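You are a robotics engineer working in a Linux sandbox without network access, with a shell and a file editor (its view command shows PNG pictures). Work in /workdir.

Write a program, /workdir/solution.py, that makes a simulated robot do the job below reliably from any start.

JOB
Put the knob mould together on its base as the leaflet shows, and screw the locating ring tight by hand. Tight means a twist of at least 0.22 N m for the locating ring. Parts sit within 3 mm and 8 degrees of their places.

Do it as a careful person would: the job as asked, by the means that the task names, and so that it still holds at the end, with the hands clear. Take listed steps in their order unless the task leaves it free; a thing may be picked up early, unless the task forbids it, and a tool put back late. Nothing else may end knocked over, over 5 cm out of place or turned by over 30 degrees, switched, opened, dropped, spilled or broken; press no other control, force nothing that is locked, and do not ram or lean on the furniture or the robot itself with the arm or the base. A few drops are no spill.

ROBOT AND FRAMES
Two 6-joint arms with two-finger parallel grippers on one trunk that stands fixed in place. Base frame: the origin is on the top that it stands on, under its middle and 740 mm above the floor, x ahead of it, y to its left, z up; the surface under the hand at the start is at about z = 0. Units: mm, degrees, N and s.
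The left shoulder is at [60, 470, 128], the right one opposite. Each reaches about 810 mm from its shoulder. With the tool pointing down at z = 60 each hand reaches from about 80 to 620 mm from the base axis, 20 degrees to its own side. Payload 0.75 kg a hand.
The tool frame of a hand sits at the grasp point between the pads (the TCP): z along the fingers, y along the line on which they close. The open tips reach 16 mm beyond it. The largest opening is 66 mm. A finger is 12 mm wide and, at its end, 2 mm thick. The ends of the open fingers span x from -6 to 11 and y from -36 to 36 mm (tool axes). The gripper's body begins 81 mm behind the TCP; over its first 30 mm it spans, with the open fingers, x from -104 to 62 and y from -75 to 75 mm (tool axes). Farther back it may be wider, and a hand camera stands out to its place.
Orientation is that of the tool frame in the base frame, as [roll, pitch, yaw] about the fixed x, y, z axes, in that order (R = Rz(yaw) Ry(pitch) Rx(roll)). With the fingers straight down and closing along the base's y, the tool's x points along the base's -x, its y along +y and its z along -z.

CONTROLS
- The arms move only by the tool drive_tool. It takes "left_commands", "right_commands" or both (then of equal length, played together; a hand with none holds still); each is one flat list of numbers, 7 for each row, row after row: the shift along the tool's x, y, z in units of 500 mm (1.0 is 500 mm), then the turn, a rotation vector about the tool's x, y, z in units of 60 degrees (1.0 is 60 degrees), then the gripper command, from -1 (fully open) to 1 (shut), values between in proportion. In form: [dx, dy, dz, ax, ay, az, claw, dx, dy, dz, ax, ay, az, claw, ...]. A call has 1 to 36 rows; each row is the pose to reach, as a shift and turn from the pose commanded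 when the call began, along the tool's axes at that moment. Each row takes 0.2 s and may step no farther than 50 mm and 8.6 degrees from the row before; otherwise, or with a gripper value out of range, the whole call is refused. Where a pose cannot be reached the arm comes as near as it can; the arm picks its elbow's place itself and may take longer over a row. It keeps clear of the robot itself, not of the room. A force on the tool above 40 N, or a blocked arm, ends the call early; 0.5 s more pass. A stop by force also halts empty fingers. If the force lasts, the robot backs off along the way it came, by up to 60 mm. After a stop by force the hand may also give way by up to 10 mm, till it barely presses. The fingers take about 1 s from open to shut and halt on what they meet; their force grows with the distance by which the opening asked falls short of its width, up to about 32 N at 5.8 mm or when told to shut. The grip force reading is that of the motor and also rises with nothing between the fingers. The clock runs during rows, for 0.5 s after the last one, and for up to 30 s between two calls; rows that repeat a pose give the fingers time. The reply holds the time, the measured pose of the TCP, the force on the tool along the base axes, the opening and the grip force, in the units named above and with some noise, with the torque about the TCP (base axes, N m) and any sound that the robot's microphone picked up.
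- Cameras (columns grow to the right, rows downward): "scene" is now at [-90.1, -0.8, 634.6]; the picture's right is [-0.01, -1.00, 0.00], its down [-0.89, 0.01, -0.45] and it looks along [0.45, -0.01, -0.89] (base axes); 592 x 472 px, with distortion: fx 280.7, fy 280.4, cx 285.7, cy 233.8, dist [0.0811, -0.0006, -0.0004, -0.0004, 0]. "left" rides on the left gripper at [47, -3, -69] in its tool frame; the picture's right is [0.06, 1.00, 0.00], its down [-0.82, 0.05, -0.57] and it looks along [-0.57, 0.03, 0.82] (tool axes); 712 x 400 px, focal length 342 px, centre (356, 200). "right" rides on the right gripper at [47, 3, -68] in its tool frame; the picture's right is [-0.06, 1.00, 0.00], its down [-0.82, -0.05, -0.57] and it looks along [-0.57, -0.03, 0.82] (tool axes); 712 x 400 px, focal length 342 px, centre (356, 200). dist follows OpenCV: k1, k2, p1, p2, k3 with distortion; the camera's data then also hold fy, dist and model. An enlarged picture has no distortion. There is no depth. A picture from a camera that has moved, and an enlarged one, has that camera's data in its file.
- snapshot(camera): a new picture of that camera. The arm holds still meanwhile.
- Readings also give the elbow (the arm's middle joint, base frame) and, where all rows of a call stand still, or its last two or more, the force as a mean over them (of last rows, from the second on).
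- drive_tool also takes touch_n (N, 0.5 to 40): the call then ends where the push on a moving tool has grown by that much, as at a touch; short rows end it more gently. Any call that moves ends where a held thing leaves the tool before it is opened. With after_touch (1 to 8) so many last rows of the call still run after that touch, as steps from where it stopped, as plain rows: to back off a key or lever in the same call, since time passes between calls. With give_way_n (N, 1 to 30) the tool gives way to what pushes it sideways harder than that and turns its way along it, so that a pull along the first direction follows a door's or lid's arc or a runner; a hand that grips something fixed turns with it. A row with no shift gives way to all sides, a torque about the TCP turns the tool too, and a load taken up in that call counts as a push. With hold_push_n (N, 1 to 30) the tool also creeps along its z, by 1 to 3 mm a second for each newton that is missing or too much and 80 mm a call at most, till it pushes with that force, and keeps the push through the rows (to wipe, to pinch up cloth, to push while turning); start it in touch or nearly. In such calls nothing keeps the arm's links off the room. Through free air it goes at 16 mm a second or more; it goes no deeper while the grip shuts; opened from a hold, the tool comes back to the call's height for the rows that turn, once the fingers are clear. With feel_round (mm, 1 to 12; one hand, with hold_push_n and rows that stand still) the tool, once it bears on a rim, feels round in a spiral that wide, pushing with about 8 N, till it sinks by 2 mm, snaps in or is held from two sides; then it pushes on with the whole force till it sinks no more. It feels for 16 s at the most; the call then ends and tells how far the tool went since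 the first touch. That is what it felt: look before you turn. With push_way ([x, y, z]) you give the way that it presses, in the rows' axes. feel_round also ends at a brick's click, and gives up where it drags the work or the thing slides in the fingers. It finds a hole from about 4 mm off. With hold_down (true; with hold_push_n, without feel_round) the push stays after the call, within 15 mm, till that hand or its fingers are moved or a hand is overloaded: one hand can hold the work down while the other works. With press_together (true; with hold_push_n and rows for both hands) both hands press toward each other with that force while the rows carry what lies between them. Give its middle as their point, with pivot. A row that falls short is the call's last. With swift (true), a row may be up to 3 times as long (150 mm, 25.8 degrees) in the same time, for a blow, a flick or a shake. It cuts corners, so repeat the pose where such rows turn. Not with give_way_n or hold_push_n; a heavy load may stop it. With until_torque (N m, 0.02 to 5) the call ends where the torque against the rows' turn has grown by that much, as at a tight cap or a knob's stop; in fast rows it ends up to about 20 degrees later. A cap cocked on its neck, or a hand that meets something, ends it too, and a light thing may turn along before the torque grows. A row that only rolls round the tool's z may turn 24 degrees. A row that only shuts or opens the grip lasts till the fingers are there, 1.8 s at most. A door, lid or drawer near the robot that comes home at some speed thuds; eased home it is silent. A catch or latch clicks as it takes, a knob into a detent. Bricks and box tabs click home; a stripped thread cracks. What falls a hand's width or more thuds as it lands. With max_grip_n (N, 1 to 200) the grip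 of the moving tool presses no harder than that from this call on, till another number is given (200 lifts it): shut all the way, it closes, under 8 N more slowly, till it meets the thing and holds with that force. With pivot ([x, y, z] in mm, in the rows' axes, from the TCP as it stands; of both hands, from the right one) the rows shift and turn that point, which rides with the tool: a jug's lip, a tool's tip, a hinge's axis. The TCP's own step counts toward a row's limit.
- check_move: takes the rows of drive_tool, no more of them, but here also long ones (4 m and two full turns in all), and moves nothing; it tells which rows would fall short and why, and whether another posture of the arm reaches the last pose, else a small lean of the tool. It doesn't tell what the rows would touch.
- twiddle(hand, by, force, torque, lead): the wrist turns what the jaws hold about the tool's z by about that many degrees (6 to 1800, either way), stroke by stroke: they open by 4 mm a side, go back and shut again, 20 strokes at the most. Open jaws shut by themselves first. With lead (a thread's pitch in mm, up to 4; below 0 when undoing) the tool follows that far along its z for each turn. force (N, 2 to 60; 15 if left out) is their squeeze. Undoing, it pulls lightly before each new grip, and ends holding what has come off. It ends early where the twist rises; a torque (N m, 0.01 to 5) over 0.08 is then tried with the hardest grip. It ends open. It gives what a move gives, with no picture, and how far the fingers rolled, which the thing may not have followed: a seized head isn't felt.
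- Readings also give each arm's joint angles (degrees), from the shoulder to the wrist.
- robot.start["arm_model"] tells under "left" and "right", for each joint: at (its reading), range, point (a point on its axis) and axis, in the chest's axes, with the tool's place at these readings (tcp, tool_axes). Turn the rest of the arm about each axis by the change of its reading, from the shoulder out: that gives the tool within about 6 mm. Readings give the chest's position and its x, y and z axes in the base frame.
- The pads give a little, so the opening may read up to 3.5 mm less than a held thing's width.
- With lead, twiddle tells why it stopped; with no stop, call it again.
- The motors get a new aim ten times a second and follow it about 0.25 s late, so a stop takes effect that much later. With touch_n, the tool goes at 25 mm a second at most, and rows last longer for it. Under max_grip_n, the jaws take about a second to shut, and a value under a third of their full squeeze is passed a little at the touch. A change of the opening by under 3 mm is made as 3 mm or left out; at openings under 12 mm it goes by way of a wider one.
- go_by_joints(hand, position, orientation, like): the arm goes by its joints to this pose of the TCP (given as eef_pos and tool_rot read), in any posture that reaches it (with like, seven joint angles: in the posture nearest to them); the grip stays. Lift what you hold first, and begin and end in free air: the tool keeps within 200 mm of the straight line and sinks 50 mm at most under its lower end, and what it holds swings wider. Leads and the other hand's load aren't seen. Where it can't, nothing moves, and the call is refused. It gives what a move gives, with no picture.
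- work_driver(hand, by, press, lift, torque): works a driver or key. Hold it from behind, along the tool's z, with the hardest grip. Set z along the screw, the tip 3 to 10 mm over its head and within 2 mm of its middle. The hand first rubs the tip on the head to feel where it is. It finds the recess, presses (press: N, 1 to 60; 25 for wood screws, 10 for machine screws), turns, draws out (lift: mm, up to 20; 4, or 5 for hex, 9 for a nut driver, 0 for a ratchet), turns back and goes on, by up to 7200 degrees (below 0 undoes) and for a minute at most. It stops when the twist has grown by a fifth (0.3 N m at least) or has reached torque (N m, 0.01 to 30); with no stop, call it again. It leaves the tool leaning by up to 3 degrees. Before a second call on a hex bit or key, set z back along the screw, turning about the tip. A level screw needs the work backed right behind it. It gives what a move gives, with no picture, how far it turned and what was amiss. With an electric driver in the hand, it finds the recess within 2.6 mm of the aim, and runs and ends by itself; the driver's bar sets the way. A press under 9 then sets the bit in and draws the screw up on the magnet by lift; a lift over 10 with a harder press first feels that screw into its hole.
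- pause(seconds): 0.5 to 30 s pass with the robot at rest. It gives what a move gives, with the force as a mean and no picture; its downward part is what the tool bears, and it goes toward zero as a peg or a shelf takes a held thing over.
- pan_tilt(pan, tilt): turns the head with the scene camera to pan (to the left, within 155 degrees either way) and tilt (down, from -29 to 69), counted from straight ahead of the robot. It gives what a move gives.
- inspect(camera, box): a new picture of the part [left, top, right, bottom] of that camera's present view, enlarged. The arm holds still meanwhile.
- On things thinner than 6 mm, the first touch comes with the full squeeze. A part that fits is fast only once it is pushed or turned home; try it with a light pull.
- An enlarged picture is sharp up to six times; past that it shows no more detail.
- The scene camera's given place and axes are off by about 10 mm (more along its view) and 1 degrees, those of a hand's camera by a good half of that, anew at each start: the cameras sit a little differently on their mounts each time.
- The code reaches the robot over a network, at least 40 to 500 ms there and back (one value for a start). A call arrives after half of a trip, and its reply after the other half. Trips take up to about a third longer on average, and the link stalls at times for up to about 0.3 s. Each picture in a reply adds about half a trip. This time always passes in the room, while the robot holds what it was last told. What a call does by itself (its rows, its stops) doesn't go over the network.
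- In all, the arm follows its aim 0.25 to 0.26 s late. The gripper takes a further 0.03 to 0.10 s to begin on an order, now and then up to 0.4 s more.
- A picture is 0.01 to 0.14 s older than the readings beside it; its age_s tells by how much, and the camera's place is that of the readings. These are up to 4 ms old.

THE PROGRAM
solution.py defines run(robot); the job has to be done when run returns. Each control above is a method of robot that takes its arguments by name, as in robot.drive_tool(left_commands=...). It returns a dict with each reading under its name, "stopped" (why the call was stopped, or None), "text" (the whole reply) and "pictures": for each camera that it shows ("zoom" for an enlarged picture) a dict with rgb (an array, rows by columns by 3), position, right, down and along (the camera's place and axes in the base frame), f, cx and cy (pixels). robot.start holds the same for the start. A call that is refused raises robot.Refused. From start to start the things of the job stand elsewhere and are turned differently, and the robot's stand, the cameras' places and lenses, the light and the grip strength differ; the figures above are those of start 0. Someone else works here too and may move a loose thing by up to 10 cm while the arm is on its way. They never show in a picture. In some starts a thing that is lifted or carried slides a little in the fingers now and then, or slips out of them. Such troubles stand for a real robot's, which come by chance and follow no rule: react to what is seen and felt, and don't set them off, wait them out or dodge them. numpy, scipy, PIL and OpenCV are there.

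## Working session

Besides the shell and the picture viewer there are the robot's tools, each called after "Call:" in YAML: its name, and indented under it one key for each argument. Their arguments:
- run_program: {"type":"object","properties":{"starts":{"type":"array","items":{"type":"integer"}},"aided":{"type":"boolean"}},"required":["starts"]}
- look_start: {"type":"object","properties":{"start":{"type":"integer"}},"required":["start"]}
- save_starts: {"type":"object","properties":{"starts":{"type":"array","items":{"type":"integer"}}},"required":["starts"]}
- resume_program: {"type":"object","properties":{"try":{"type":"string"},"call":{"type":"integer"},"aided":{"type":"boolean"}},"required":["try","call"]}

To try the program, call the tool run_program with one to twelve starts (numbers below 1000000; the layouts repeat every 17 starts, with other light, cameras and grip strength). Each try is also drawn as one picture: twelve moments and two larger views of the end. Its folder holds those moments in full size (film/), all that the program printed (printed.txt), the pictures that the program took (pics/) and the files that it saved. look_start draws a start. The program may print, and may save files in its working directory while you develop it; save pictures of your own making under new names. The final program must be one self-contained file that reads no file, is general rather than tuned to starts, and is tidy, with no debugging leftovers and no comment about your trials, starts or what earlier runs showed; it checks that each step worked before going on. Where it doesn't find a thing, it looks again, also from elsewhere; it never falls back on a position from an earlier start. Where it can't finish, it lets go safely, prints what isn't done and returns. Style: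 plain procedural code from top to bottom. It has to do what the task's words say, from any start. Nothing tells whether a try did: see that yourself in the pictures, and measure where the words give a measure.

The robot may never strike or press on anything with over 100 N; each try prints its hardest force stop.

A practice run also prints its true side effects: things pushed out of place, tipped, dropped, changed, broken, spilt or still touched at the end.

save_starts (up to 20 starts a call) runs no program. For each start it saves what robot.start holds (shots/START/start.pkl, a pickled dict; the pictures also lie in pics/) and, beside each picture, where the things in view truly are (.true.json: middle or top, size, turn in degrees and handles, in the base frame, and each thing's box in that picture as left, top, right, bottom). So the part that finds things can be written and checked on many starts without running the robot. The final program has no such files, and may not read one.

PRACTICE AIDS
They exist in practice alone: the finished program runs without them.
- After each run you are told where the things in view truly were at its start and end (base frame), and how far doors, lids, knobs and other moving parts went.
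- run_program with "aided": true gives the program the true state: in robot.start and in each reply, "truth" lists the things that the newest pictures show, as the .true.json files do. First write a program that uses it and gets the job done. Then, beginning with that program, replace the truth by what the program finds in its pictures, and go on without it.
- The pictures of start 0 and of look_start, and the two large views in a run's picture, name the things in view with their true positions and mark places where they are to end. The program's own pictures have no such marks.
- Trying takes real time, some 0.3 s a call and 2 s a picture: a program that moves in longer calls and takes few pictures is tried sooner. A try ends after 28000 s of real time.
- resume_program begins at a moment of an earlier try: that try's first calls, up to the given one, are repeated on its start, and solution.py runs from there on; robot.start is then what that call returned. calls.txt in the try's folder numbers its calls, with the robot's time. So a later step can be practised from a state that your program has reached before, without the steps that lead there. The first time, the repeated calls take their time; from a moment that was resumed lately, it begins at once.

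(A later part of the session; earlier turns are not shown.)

Call:
run_program:
  starts: [0,3,5,9]

```text
start 0: the program ran to its end; ended at 891 s after 591 calls; force stops 0; side effects: none; picture: runs/032_start0/film.png
truly, at the start (base frame, mm): ejector plate middle [193.0, 216.0, 7.0], turned 9.0 degrees; core plate middle [106.0, 329.0, 9.0], turned -161.0 degrees; cavity plate middle [382.0, 236.0, 14.0], turned -90.0 degrees; ejector pin middle [305.0, -155.0, 34.0], turned -90.0 degrees; guide pillar middle [305.0, -305.0, 37.0], turned -90.0 degrees; return spring middle [385.0, -171.0, 10.0], turned 83.0 degrees; core insert middle [233.0, 149.0, 10.0], turned -77.0 degrees; ejector pin middle [305.0, -205.0, 34.0], turned -90.0 degrees; guide pillar middle [305.0, -355.0, 37.0], turned -90.0 degrees; return spring middle [245.0, -460.0, 10.0], turned -128.0 degrees; core insert middle [323.0, -69.0, 10.0], turned -75.0 degrees; sprue bush middle [138.0, -226.0, 18.0], turned -146.0 degrees; locating ring middle [384.0, -82.0, 10.0], turned -32.0 degrees; mould base middle [240.0, 10.0, 24.0], turned -90.0 degrees; mould leaflet middle [553.0, -38.0, 133.0], turned -98.0 degrees
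truly, at the end (base frame, mm): ejector plate middle [193.0, 216.0, 7.0], turned 9.0 degrees; core plate middle [106.0, 329.0, 9.0], turned -161.0 degrees; cavity plate middle [382.0, 236.0, 14.0], turned -90.0 degrees; ejector pin middle [260.0, -158.0, 15.0], turned 98.0 degrees; guide pillar middle [292.0, -225.0, 57.0], turned -96.0 degrees; return spring middle [323.0, -17.0, 7.0], turned -53.0 degrees; core insert middle [221.0, 137.0, 10.0], turned -75.0 degrees; ejector pin middle [359.0, -160.0, 3.0], turned -17.0 degrees; guide pillar middle [318.0, -354.0, 57.0], turned -98.0 degrees; return spring middle [461.0, -607.0, 10.0], turned -169.0 degrees; core insert middle [319.0, -64.0, 10.0], turned -78.0 degrees; sprue bush middle [171.0, -72.0, 11.0], turned -119.0 degrees; locating ring middle [381.0, -81.0, 10.0], turned -32.0 degrees; mould base middle [240.0, 10.0, 24.0], turned -90.0 degrees; mould leaflet middle [553.0, -38.0, 133.0], turned -98.0 degrees

start 3: the program ran to its end; ended at 760 s after 571 calls; force stops 0; side effects: none; picture: runs/032_start3/film.png
truly, at the start (base frame, mm): core plate middle [315.0, 267.0, 9.0], turned -57.0 degrees; cavity plate middle [393.0, 70.0, 14.0], turned 93.0 degrees; ejector pin middle [355.0, -105.0, 34.0], turned -90.0 degrees; guide pillar middle [355.0, -255.0, 37.0], turned -90.0 degrees; return spring middle [440.0, -149.0, 10.0], turned 148.0 degrees; ejector pin middle [355.0, -155.0, 34.0], turned -90.0 degrees; guide pillar middle [355.0, -305.0, 37.0], turned -90.0 degrees; sprue bush middle [532.0, -237.0, 18.0], turned 60.0 degrees; mould base middle [290.0, 60.0, 24.0], turned -90.0 degrees; mould leaflet middle [567.0, 142.0, 133.0], turned -98.0 degrees
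truly, at the end (base frame, mm): core plate middle [315.0, 267.0, 9.0], turned -57.0 degrees; cavity plate middle [393.0, 70.0, 14.0], turned 94.0 degrees; ejector pin middle [364.0, 57.0, 3.0], turned -176.0 degrees; guide pillar middle [342.0, -17.0, 6.0], turned 2.0 degrees; return spring middle [414.0, -319.0, 7.0], turned 8.0 degrees; ejector pin middle [352.0, -1.0, 3.0], turned -173.0 degrees; guide pillar middle [359.0, 9.0, 6.0], turned 7.0 degrees; return spring middle [275.0, 35.0, 21.0], turned 102.0 degrees; core insert middle [261.0, -83.0, 11.0], turned -86.0 degrees; sprue bush middle [369.0, -92.0, 42.0], turned 88.0 degrees; locating ring middle [324.0, -382.0, 10.0], turned 58.0 degrees; mould base middle [290.0, 60.0, 24.0], turned -90.0 degrees; mould leaflet middle [567.0, 142.0, 133.0], turned -98.0 degrees

start 5: the program ran to its end; ended at 841 s after 567 calls; force stops 0; side effects: none; picture: runs/032_start5/film.png
truly, at the start (base frame, mm): cavity plate middle [361.0, 326.0, 14.0], turned -110.0 degrees; core insert middle [345.0, 38.0, 10.0], turned 174.0 degrees; mould base middle [240.0, 110.0, 24.0], turned -90.0 degrees; mould leaflet middle [544.0, 13.0, 133.0], turned -86.0 degrees; hot end leaflet middle [588.0, -510.0, 133.0], turned -90.0 degrees
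truly, at the end (base frame, mm): core plate middle [232.0, 324.0, 9.0], turned -105.0 degrees; cavity plate middle [361.0, 326.0, 14.0], turned -110.0 degrees; ejector pin middle [435.0, 130.0, 3.0], turned -171.0 degrees; guide pillar middle [234.0, 135.0, 20.0], turned 118.0 degrees; core insert middle [221.0, -28.0, 11.0], turned 110.0 degrees; ejector pin middle [434.0, 84.0, 3.0], turned 19.0 degrees; guide pillar middle [206.0, -12.0, 6.0], turned 123.0 degrees; return spring middle [343.0, -74.0, 10.0], turned 13.0 degrees; core insert middle [273.0, 101.0, 24.0], turned -127.0 degrees; sprue bush middle [281.0, 76.0, 23.0], turned 57.0 degrees; mould base middle [240.0, 110.0, 24.0], turned -90.0 degrees; mould leaflet middle [544.0, 13.0, 133.0], turned -86.0 degrees

start 9: the program ran to its end; ended at 799 s after 575 calls; force stops 0; side effects: none; picture: runs/032_start9/film.png
truly, at the start (base frame, mm): core plate middle [255.0, 270.0, 9.0], turned 89.0 degrees; cavity plate middle [482.0, 292.0, 14.0], turned -160.0 degrees; ejector pin middle [355.0, -205.0, 34.0], turned -90.0 degrees; guide pillar middle [355.0, -355.0, 37.0], turned -90.0 degrees; return spring middle [509.0, -363.0, 10.0], turned 175.0 degrees; ejector pin middle [355.0, -255.0, 34.0], turned -90.0 degrees; guide pillar middle [355.0, -405.0, 37.0], turned -90.0 degrees; core insert middle [352.0, -482.0, 10.0], turned -30.0 degrees; locating ring middle [404.0, -292.0, 10.0], turned 139.0 degrees; mould base middle [290.0, -40.0, 24.0], turned -90.0 degrees; mould leaflet middle [595.0, -32.0, 133.0], turned -91.0 degrees
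truly, at the end (base frame, mm): core plate middle [255.0, 270.0, 9.0], turned 89.0 degrees; cavity plate middle [482.0, 292.0, 14.0], turned -160.0 degrees; ejector pin middle [392.0, -187.0, 3.0], turned 59.0 degrees; return spring middle [452.0, -72.0, 10.0], turned -167.0 degrees; ejector pin middle [476.0, -285.0, 3.0], turned -13.0 degrees; return spring middle [276.0, -158.0, 10.0], turned -1.0 degrees; core insert middle [416.0, -267.0, 11.0], turned 17.0 degrees; sprue bush middle [309.0, -170.0, 11.0], turned -41.0 degrees; locating ring middle [455.0, -183.0, 10.0], turned 76.0 degrees; mould base middle [290.0, -40.0, 24.0], turned -90.0 degrees; mould leaflet middle [595.0, -32.0, 133.0], turned -91.0 degrees
```

```bash
cd /workdir; ls; wc -l src/*; cat dev/build.py
```

```text
dev
pics
runs
shots
solution.py
src
start0
  117 src/a_geom.py
  181 src/b_fit.py
   97 src/c_arm.py
   94 src/d_models.py
  182 src/e_move.py
  233 src/f_see.py
  116 src/g_plan.py
  309 src/h_find.py
  151 src/i_grip.py
  537 src/j_work.py
 2017 total
import glob,sys,os
root=os.path.dirname(os.path.dirname(os.path.abspath(__file__)))
def text(final=False,skip=()):
    out=''
    for f in sorted(glob.glob(root+'/src/*.py')):
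        if os.path.basename(f) in skip: continue
        for l in open(f):
            if final and l.rstrip().endswith('#dev'): continue
            out+=l
    return out
if __name__=='__main__':
    final='final' in sys.argv
    t=text(final)
    if not final: t+='\n'+open(root+'/dev/hooks.py').read()
    for a in sys.argv[1:]:
        if a.endswith('.py'): t+='\n'+open(a).read()
    compile(t,'solution.py','exec');open(root+'/solution.py','w').write(t);print(t.count('\n'),'lines')
```

```bash
cd /workdir; cat src/a_geom.py src/b_fit.py src/c_arm.py src/d_models.py
```

```text
import contextlib
import functools
import itertools
import math

import cv2
import numpy as np
from scipy.optimize import least_squares
from scipy.spatial import ConvexHull
from scipy.spatial.transform import Rotation

DEG = math.pi / 180
UP = np.array([0.0, 0.0, 1.0])


class Trouble(Exception):
    """A step could not be done."""


# ---------------------------------------------------------------- poses (4 x 4 matrices, mm and radians)

def pose(rotation=np.eye(3), place=(0, 0, 0)):
    matrix = np.eye(4)
    matrix[:3, :3] = rotation
    matrix[:3, 3] = place
    return matrix


def shift(x=0.0, y=0.0, z=0.0):
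    return pose(place=(x, y, z))


def turn(axis, angle):
    """Turn about the x (0), y (1) or z (2) axis."""
    matrix = np.eye(4)
    i, j = (axis + 1) % 3, (axis + 2) % 3
    matrix[i, i] = matrix[j, j] = math.cos(angle)
    matrix[j, i] = math.sin(angle)
    matrix[i, j] = -matrix[j, i]
    return matrix


def invert(matrix):
    return pose(matrix[:3, :3].T, -matrix[:3, :3].T @ matrix[:3, 3])


def carry(matrix, points):
    return np.asarray(points, float) @ matrix[:3, :3].T + matrix[:3, 3]


def from_vector(vector):
    return pose(cv2.Rodrigues(np.array(vector[3:], float))[0], vector[:3])


def to_vector(matrix):
    return np.r_[matrix[:3, 3], Rotation.from_matrix(matrix[:3, :3]).as_rotvec()]


def norm(vector):
    return float(np.linalg.norm(vector))


def heading(vector):
    return math.atan2(vector[1], vector[0])


def spun(matrix, angle):
    """A pose, turned about the upright through its own origin."""
    return pose(turn(2, angle)[:3, :3] @ matrix[:3, :3], matrix[:3, 3])


def upright(matrix):
    return bool(matrix[2, 2] > 0.7)


def tool_axes(azimuth, pitch):
    """Fingers down, camera looking toward azimuth, fingers leaning that way by pitch."""
    return turn(2, azimuth) @ turn(1, math.pi - pitch)


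def hull(points, margin=0.0):
    """A convex solid: 24 planes [nx, ny, nz, d] with n . p + d < 0 inside, and 24 corners [x, y, z, 1]."""
    planes = np.unique(ConvexHull(points).equations.round(4), axis=0) - (0, 0, 0, margin)
    return np.array([np.resize(planes, (24, 4)), np.resize(np.c_[points, np.ones(len(points))], (24, 4))])


def box(x0, x1, y0, y1, z0, z1):
    return hull([(x, y, z) for x in (x0, x1) for y in (y0, y1) for z in (z0, z1)])


def post(x, y, radius, z0, z1):
    angles = np.arange(12) * math.pi / 6
    return hull([(x + radius * math.cos(a), y + radius * math.sin(a), z) for a in angles for z in (z0, z1)])


def placed(matrix, solids):
    return list(np.reshape(solids, (-1, 2, 24, 4)) @ np.array([invert(matrix), matrix.T]))


def clearance(these, those):
    """The gap between two sets of solids, at the least; below zero they overlap."""
    these, those = np.reshape(these, (-1, 2, 24, 4)), np.reshape(those, (-1, 2, 24, 4))
    gaps = []
    for one, other in ((these, those), (those, these)):
        heights = other[:, 1].transpose(1, 0, 2).reshape(-1, 4) @ one[:, 0].transpose(1, 0, 2).reshape(-1, 4).T
        gaps.append(heights.reshape(24, len(other), 24, len(one)).min(0).max(1))
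    return float(np.maximum(gaps[0], gaps[1].T).min(initial=999))


def hidden(solids, eye, points):
    """Which points have a solid between them and the eye."""
    rays, behind = points - eye, np.zeros(len(points), bool)
    for planes, _ in solids:
        slope = planes[:, :3] @ rays.T
        cross = -(planes[:, :3] @ eye + planes[:, 3] + 0.2)[:, None] / np.where(abs(slope) < 1e-9, 1e-9, slope)
        behind |= np.where(slope <= -1e-9, cross, 0).max(0, initial=0) < np.where(slope > -1e-9, cross, 1).min(0, initial=1)
    return behind


# ---------------------------------------------------------------- edge models and their fit to pictures

# An edge is a row of points [x, y, z, step to the next point, depth under the surface that it is seen in].

def segment(start, end):
    start, end = np.array(start, float), np.array(end, float)
    count = max(2, int(norm(end - start)))
    step = (end - start) / count
    return np.c_[start + np.outer(np.arange(1, count), step), np.tile(np.r_[step, 0], (count - 1, 1))]


def circle(x, y, z, radius, depth=0.0):
    count = int(2 * math.pi * radius) + 12
    angles = np.arange(count) * 2 * math.pi / count
    cos, sin, step, none = np.cos(angles), np.sin(angles), 2 * math.pi * radius / count, np.zeros(count)
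    return np.c_[x + radius * cos, y + radius * sin, z + none, -step * sin, step * cos, none, depth + none]


def loop(x0, x1, y0, y1, z):
    corners = [(x0, y0, z), (x1, y0, z), (x1, y1, z), (x0, y1, z)]
    return list(zip(corners, corners[1:] + corners))


def shape(boxes=(), rods=(), rims=(), lines=(), cores=()):
    """Boxes (x0, x1, y0, y1, z0, z1) and upright rods (x, y, radius, z0, z1) show edges and hide what is
    behind them. Rims (x, y, z, radius[, depth]) and lines only show; cores only hide."""
    lines = list(lines)
    for x0, x1, y0, y1, z0, z1 in boxes:
        lines += loop(x0, x1, y0, y1, z0) + loop(x0, x1, y0, y1, z1)
        lines += [((x, y, z0), (x, y, z1)) for x in (x0, x1) for y in (y0, y1)]
    return {'edges': np.vstack([circle(*rim) for rim in rims] + [segment(*line) for line in lines]), 'rods': rods,
            'solids': [box(*sides) for sides in boxes] + [post(*rod) for rod in rods] + list(cores)}


def outline(model, eye):
    edges = [model['edges']]
    for x, y, radius, z0, z1 in model['rods']:
        away = eye[:2] - (x, y)
        spread = math.acos(min(1.0, radius / max(norm(away), 1e-6)))
        for angle in (heading(away) + spread, heading(away) - spread):
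            foot = (x + radius * math.cos(angle), y + radius * math.sin(angle))
            edges.append(segment((*foot, z0), (*foot, z1)))
    return np.vstack(edges)


def project(view, points):
    """Pixels of points that are given in the camera's frame."""
    return points[..., :2] / np.maximum(points[..., 2:], 1.0) * view['f'] + view['centre']


def rays(view, pixels):
    pixels = np.asarray(pixels, float)
    flat = (pixels - view['centre']) / view['f']
    return np.concatenate([flat, np.ones(pixels.shape[:-1] + (1,))], -1)


def on_level(view, pixels, height):
    """Where the rays through these pixels meet a level plane."""
    way, eye = rays(view, pixels) @ view['camera'][:3, :3].T, view['camera'][:3, 3]
    return eye + way * (height - eye[2]) / np.minimum(way[..., 2:], -0.02)


def inside(view, pixels, margin=4):
    return ((pixels > margin) & (pixels < np.array(view['rgb'].shape[1::-1]) - 1 - margin)).all(-1)


def visible(view, camera, model, place, blockers):
    """The edge points of a model that a view shows, and the edges' normals in the picture."""
    relative = invert(camera) @ place
    edges = outline(model, invert(relative)[:3, 3])
    near = carry(relative, edges[:, :3])
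    pixels = project(view, near)
    step = project(view, near + edges[:, 3:6] @ relative[:3, :3].T) - pixels
    length = np.linalg.norm(step, axis=1)
    keep = inside(view, pixels) & (near[:, 2] > 20) & (length * near[:, 2] > 0.15 * view['f'])
    keep &= np.diff(np.cumsum(np.minimum(length, 4) * keep) // 4, prepend=-1) > 0
    keep[keep] = view['clear'][tuple((pixels[keep, ::-1] // 4).astype(int).T)]
    keep[keep] = ~hidden(blockers, camera[:3, 3], carry(place, edges[keep, :3] + edges[keep, 6:] * UP))
    return edges[keep, :3], step[keep, ::-1] * (1, -1) / length[keep, None]


def toned(view):
    return cv2.GaussianBlur(cv2.sqrt(np.float32(view['rgb']) + 4) * 8, (0, 0), 0.8)


def edge_field(view, blur):
    """The way across the edges near each pixel, as a vector with twice its angle."""
    image = toned(view)
    gx, gy = cv2.Sobel(image, -1, 1, 0) / 8, cv2.Sobel(image, -1, 0, 1) / 8
    field = np.dstack([(gx * gx - gy * gy).sum(2), 2 * (gx * gy).sum(2)])
    field /= (gx * gx + gy * gy).sum(2)[..., None] + 6
    return cv2.GaussianBlur(field, (0, 0), blur)


def nearest_edges(image, pixels, normals, reach):
    """How far along each normal the likeliest edge lies, and whether there is one."""
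    steps = np.arange(-reach - 1.5, reach + 1.6, 0.5)
    profile = 0
    for side in (-1.5, 0, 1.5):
        line = (pixels + side * normals[:, ::-1] * (1, -1))[:, None] + steps[:, None] * normals[:, None]
        profile = profile + cv2.remap(image, line.astype(np.float32), None, cv2.INTER_CUBIC,
                                      borderMode=cv2.BORDER_REPLICATE) / 3
    slope, steps = np.linalg.norm(profile[:, 2:] - profile[:, :-2], axis=2), steps[2:-2]
    before, here, after = slope[:, :-2], slope[:, 1:-1], slope[:, 2:]
    merit = ((here >= before) & (here > after) & (here > 1.8)) * np.minimum(here, 12) ** 0.7 \
        * np.exp(-(steps / reach) ** 2)
    best = np.arange(len(pixels)), merit.argmax(1)
    bend = np.minimum(before[best] - 2 * here[best] + after[best], -1e-6)
    return steps[best[1]] + 0.25 * (before[best] - after[best]) / bend, merit[best] > 0


def sightings(views, models, layout, x):
    """For each view and model: the pixels and normals of its visible edges, and how they move with x."""
    cameras, places = layout(x)
    nudged = [layout(x + 1e-3 * unit) for unit in np.eye(len(x))]
    solids = [solid for model, place in zip(models, places) for solid in placed(place, model['solids'])]
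    found = []
    for i, view in enumerate(views):
        for j, model in enumerate(models):
            points, normals = visible(view, cameras[i], model, places[j], solids + view['blockers'])
            if len(points) > 2:
                pixels = project(view, carry(invert(cameras[i]) @ places[j], points))
                moved = [project(view, carry(invert(c[i]) @ p[j], points)) for c, p in nudged]
                depth = float(np.median(carry(invert(cameras[i]) @ places[j], points)[:, 2]))
                found.append({'view': i, 'model': j, 'pixels': pixels, 'normals': normals,
                              'slopes': (np.array(moved) - pixels) / 1e-3, 'noise': 0.3 + 0.06 * view['f'] / depth})
    return found


def search(views, models, layout, x, free, tries=3000):
    """Vary the free entries of x widely, then ever less, for the most edges under the models' outlines."""
    random, x, free = np.random.default_rng(0), np.array(x, float), list(free)
    seen = [s for s in sightings(views, models, layout, x) if abs(s['slopes'][free]).max() > 0.05]
    if not seen:
        return x
    trials = np.vstack([np.zeros(len(free)), random.normal(size=(tries, len(free)))]).astype(np.float32)
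    spread = max(np.median(np.linalg.norm(np.linalg.norm(s['slopes'][free], axis=0), axis=1)) for s in seen)
    for blur in (min(5.0, 1.5 + spread / 8), min(3.0, 1.2 + spread / 16), 1.3, 1.0):
        fields = {i: edge_field(views[i], blur) for i in {s['view'] for s in seen}}
        merit = -0.004 / blur * ((x[free] + trials) ** 2).sum(1)
        for s in seen:
            some = slice(None, None, 1 + len(s['pixels']) // 200)
            nx, ny = s['normals'][some].T
            pixels = s['pixels'][some] + np.tensordot(trials, s['slopes'][free][:, some], 1)
            field = cv2.remap(fields[s['view']], pixels.astype(np.float32), None, cv2.INTER_LINEAR)
            share = math.sqrt(len(s['pixels'])) / sum(math.sqrt(len(t['pixels'])) for t in seen)
            merit += share * (field[..., 0] * (nx * nx - ny * ny) + field[..., 1] * 2 * nx * ny).mean(1)
        best = trials[np.argsort(-merit)[:25]]
        jitter = random.normal(size=(tries // 50, 25, len(free))) * random.uniform(0.1, 1, (tries // 50, 25, 1))
        sway = np.maximum(np.max([abs(s['slopes'][free]).mean(1).max(1) for s in seen], 0), 2 * blur)
        trials = np.vstack([best, (best + jitter * 1.5 * blur / sway).reshape(-1, len(free))]).astype(np.float32)
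    x[free] += best[0]
    return x


def refine(views, models, layout, x, reaches=(4, 2.5, 1.5)):
    """Pull the models onto the nearest edges. layout(x) gives the poses of the cameras and of the models;
    x is expected to be about 0 +- 1. Returns x, its covariance and, per view and model, the edge points
    that were borne out and those that were looked for."""
    x, images = np.array(x, float), [toned(view) for view in views]
    weight, borne, sought = np.eye(len(x)), *np.zeros((2, len(views), len(models)))
    for reach in reaches:
        seen = sightings(views, models, layout, x)
        for s in seen:
            s['gaps'], s['met'] = nearest_edges(images[s['view']], s['pixels'], s['normals'], reach + s['noise'])
            s['rows'] = (s['slopes'] * s['normals']).sum(2).T
        step = np.zeros(len(x))
        for _ in range(6):
            weight, pull = np.eye(len(x)), -x
            for s in seen:
                miss = (s['gaps'] - s['rows'] @ step) / max(s['noise'] * 1.5, reach * 0.4)
                trust = s['met'] / (1 + miss ** 2) ** 2 / s['noise'] ** 2 / max(1.0, len(miss) / 60)
                weight, pull = weight + (s['rows'].T * trust) @ s['rows'], pull + (s['rows'].T * trust) @ s['gaps']
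                borne[s['view'], s['model']] = (s['met'] & (abs(miss) < 1.3)).sum()
                sought[s['view'], s['model']] = len(miss)
            step = np.linalg.solve(weight, pull)
        x += step
    return {'x': x, 'covariance': np.linalg.inv(weight), 'borne': borne, 'sought': sought,
            'support': borne.sum(0) / np.maximum(sought.sum(0), 12)}

# ---------------------------------------------------------------- arm kinematics
# Joints: waist, shoulder, elbow, forearm roll, wrist pitch, wrist roll.

JOINT_LOW = np.array([-150, -165, 16, -110, 14, -165]) * DEG
JOINT_HIGH = np.array([150, -12, 150, 110, 121, 165]) * DEG


def frames(arm, q):
    """The frames at the elbow, the wrist and the tool."""
    elbow = shift(*arm['shoulder']) @ turn(2, q[0]) @ turn(1, q[1]) @ shift(arm['upper']) @ turn(1, q[2])
    wrist = elbow @ turn(0, q[3]) @ shift(arm['fore']) @ turn(1, q[4])
    return elbow, wrist, wrist @ turn(0, q[5]) @ shift(arm['hand']) @ turn(1, math.pi / 2)


def forward(arm, q):
    return frames(arm, q)[2]


def inverse(arm, tool):
    """Joints for a tool pose; out of reach, the arm comes out stretched toward it."""
    wrist = tool[:3, 3] - arm['hand'] * tool[:3, 2] - arm['shoulder']
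    upper, fore = arm['upper'], arm['fore']
    elbow = math.acos(min(1.0, max(-1.0, (wrist @ wrist - upper ** 2 - fore ** 2) / (2 * upper * fore))))
    shoulder = -math.atan2(wrist[2], math.hypot(wrist[0], wrist[1])) \
        - math.atan2(fore * math.sin(elbow), upper + fore * math.cos(elbow))
    rest = (turn(2, heading(wrist)) @ turn(1, shoulder + elbow)).T @ tool @ turn(1, -math.pi / 2)
    return np.array([heading(wrist), shoulder, elbow, math.atan2(rest[1, 0], -rest[2, 0]),
                     math.acos(min(1.0, max(-1.0, rest[0, 0]))), math.atan2(rest[0, 1], rest[0, 2])])


def joint_room(q):
    """How far the joints are from their limits; below zero they are beyond."""
    return float(min((q - JOINT_LOW).min(), (JOINT_HIGH - q).min()))


def weight_load(arm, q):
    """The share of the arm's own weight that bends each joint, about 1 on a level shoulder."""
    elbow, wrist, tool = frames(arm, q)
    out = np.array([math.cos(q[0]), math.sin(q[0]), 0.0])
    hand = 0.8 * (carry(tool, (-10, 0, -100)) - wrist[:3, 3])
    fore = hand + 1.3 * (wrist[:3, 3] - elbow[:3, 3])
    upper = fore + 2.2 * (elbow[:3, 3] - arm['shoulder'])
    moment = np.cross(UP, hand)
    return np.array([0, upper @ out, fore @ out, moment @ elbow[:3, 0], moment @ wrist[:3, 1], 0]) / 1000


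def joint_error(arm, q):
    """True joints minus read joints."""
    return arm['offset'] + arm['give'] * weight_load(arm, q)


def true_tool(arm):
    return forward(arm, arm['q'])


def held_pose(arm):
    return arm['sway'] @ true_tool(arm) @ arm['grip']


def other_arm(world, arm):
    return world['arms']['right' if arm['side'] > 0 else 'left']


def reported_camera(picture):
    left, _, right = np.linalg.svd(np.c_[picture['right'], picture['down'], picture['along']])
    return pose(left @ right, picture['position'])


def reported_tool(reply, name):
    return pose(Rotation.from_euler('xyz', reply[name + '_tool_rot'], degrees=True).as_matrix(),
                reply[name + '_eef_pos'])


def take_readings(world, reply):
    for name, arm in world['arms'].items():
        arm['read'] = inverse(arm, reported_tool(reply, name))
        arm['q'] = arm['read'] + joint_error(arm, arm['read'])
        arm['width'] = reply[name + '_width']
        arm['force'], arm['twist'] = reply[name + '_ft_force'][2], reply[name + '_ft_torque'][2]
    world['clock'] = reply['clock']  #dev


def new_arm(start, name):
    model = start['arm_model'][name]
    points = np.array(model['point'])
    picture = start['pictures'][name]
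    mount = invert(reported_tool(start, name)) @ reported_camera(picture)
    return {'name': name, 'side': 1 if name == 'left' else -1,
            'shoulder': points[1] + start['chest position'],
            'upper': norm(points[3] - points[1]), 'fore': norm(points[5] - points[3]),
            'hand': norm(np.array(model['tcp']) - points[5]),
            'lens': {'f': picture['f'], 'centre': np.array([picture['cx'], picture['cy']]),
                     'size': np.array(picture['rgb'].shape[1::-1])},
            'offset': np.zeros(6), 'give': np.zeros(6), 'mount': mount,
            'lead': np.zeros((2, 6)), 'aim': None, 'claw': -1.0, 'held': None, 'sway': np.eye(4), 'scans': 0}



# ---------------------------------------------------------------- the hand and the parts (mm)

@functools.cache
def finger_solids(width, margin=0.0):
    """The two fingers in the tool's frame, grown by a margin."""
    solids = []
    for side in (1, -1):
        corners = [(-0.4, 0, 16), (9.4, 0, 16), (-0.4, 2.2, 16), (9.4, 2.2, 16), (-17.3, 4.7, -30), (19, 4.7, -30),
                   (-14, 18, -20), (16.6, 18, -20), (-30, 9, -62), (25, 9, -62), (-30, 40, -62), (25, 40, -62)]
        solids.append(hull([(x, side * (width / 2 + y), z) for x, y, z in corners], margin))
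    return solids


def finger_model(width):
    lines = []
    for side in (1, -1):
        y = side * width / 2
        lines += [((-0.39, y, 16), (9.39, y, 16)), ((-0.39, y, 16), (-17.24, y + side * 4.7, -30)),
                  ((9.39, y + side * 2.23, 16), (16.6, y + side * 17.91, -20))]
    return shape(lines=lines)


HAND = [box(-104, 62, -34, 34, -150, -81), box(-45, 45, -75, 75, -150, -76), box(30, 66, -26, 26, -90, -52),
        box(-35, 35, -45, 45, -235, -150)]
FOREARM, UPPER_ARM = [box(-30, 310, -45, 45, -35, 35)], [box(0, 320, -50, 50, -45, 45)]


def arm_solids(arm, q, width):
    elbow, _, tool = frames(arm, q)
    return placed(tool, finger_solids(round(width)) + HAND) + placed(elbow, FOREARM) \
        + placed(shift(*arm['shoulder']) @ turn(2, q[0]) @ turn(1, q[1]), UPPER_ARM)


LEAFLET = hull([(x, y, z) for x, z in ((0, 0), (94, 265), (99, 265), (193, 0)) for y in (-212, 212)])


def holes(ys, top, radius, bevel):
    """The rims of bevelled holes in a row along y."""
    return [rim for y in ys for rim in ((0, y, top, radius + bevel), (0, y, top - bevel, radius, bevel))]


BASE = shape(boxes=[(-27, 27, 48, 80, 14, 48), (-27, 27, -80, -48, 14, 48)], rods=[(0, 0, 5, 14, 32)],
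             rims=holes((64, -64), 48, 6.1, 1.2) + [(0, 0, 34, 3), (0, 0, 32, 5), (0, 0, 14, 5)],
             lines=loop(-45, 45, -100, 100, 1.5) + loop(-45, 45, -100, 100, 12.5) + loop(-43.5, 43.5, -98.5, 98.5, 14),
             cores=[hull([(a * (45 - inset), b * (100 - inset), z) for a in (1, -1) for b in (1, -1)
                          for z, inset in ((0, 0), (12.5, 0), (14, 1.5))])])


def turned_part(pieces, rims=()):
    """A round part from its pieces (radius, z0, z1, bevel at the foot, bevel at the top)."""
    rods = [(0, 0, radius, z0 + foot, z1 - top) for radius, z0, z1, foot, top in pieces]
    own = {rim for radius, z0, z1, foot, top in pieces
           for rim in ((0, 0, z0 + foot, radius), (0, 0, z1 - top, radius), (0, 0, z1, radius - top))}
    return dict(shape(rods=rods, rims=sorted(own) + list(rims)), radius=max(piece[0] for piece in pieces), length=pieces[-1][2])


# colour: as colours() gives it; top: width, length and height of what shows from above;
# hold: the width to grip, and the height of the fingertips.
PARTS = {
    'ejector plate': {
        'model': shape(boxes=[(-27, 27, -47, 47, 0, 14)], rims=holes((27, -27), 14, 3.1, 1) + [(0, 0, 14, 5.15)]),
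        'count': 1, 'colour': (-0.45, -0.27, -0.45), 'spread': (0.16, 0.16, 0.55), 'top': (54, 94, 14), 'hold': (54, 3)},
    'core plate': {
        'model': shape(boxes=[(-27, 27, -80, 80, 0, 18)],
                       rims=holes((27, -27), 18, 12.15, 1) + [(0, 64, 18, 6.15), (0, -64, 18, 6.15)]),
        'count': 1, 'colour': (-0.44, -0.25, 0.8), 'spread': (0.16, 0.11, 0.6), 'top': (54, 160, 18), 'hold': (54, 3)},
    'cavity plate': {
        'model': shape(boxes=[(-27, 27, -80, 80, 0, 20)], cores=[post(0, 0, 15.5, 20, 26.9)],
                       rims=[(0, 64, 20, 6.15), (0, -64, 20, 6.15), (0, 0, 27, 14.2), (0, 0, 27, 12.2)]),
        'count': 1, 'colour': (-0.13, -0.6, 0.0), 'spread': (0.22, 0.25, 0.9), 'top': (54, 160, 20), 'hold': (54, 4)},
    'spring': {
        'model': turned_part([(7.38, 0, 18.8, 0.8, 0.75)], holes([0], 18.8, 3.95, 1)),
        'count': 2, 'colour': (-1.3, -0.13, -0.15), 'spread': (0.55, 0.2, 0.8), 'top': (14, 14, 12), 'hold': (15, 5)},
    'core insert': {
        'model': turned_part([(12, 0, 10, 1, 0), (8, 10, 20, 0, 1)], [(0, 0, 20, 3.2)]),
        'count': 2, 'colour': (-0.65, 0.55, 0.1), 'spread': (0.22, 0.3, 0.9), 'top': (22, 22, 12), 'hold': (16, 11.5)},
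    'sprue bush': {
        'model': turned_part([(6, 0, 20, 1, 0), (11, 20, 35, 0, 1)], [(0, 0, 35, 2.5)]),
        'count': 1, 'colour': (-0.95, 0.23, 0.1), 'spread': (0.25, 0.18, 0.9), 'top': (20, 20, 30), 'hold': (22, 28)},
    'locating ring': {
        'model': turned_part([(21.1, 0, 19, 0, 1.1)], [(0, 0, 19, 7)]),
        'count': 1, 'colour': (-0.43, -0.27, -0.45), 'spread': (0.16, 0.16, 0.55), 'top': (40, 40, 16), 'hold': (42, 4)},
    'rack': {
        'model': shape(boxes=[(-20, 20, -125, 125, 0, 24)]),
        'count': 1, 'colour': (-0.47, -0.14, 0.75), 'spread': (0.16, 0.13, 0.6), 'top': (40, 250, 24)},
    'ejector pin': {'model': turned_part([(3, 0, 60, 0.8, 0.8)]), 'count': 2, 'top': (6, 6, 60), 'hold': (6, 27)},
    'guide pillar': {'model': turned_part([(6, 0, 66, 1.5, 1.5)]), 'count': 2, 'top': (12, 12, 66), 'hold': (12, 34)}}
RACK_HOLES = [shift(0, y, 4) for y in (-100, -50, 0, 50, 100)]
RODS = ('ejector pin', 'guide pillar')
REVERSIBLE = RODS + ('spring',)
PUSH_FITS = ('core insert', 'sprue bush')
ROUND = REVERSIBLE + PUSH_FITS + ('locating ring',)
```

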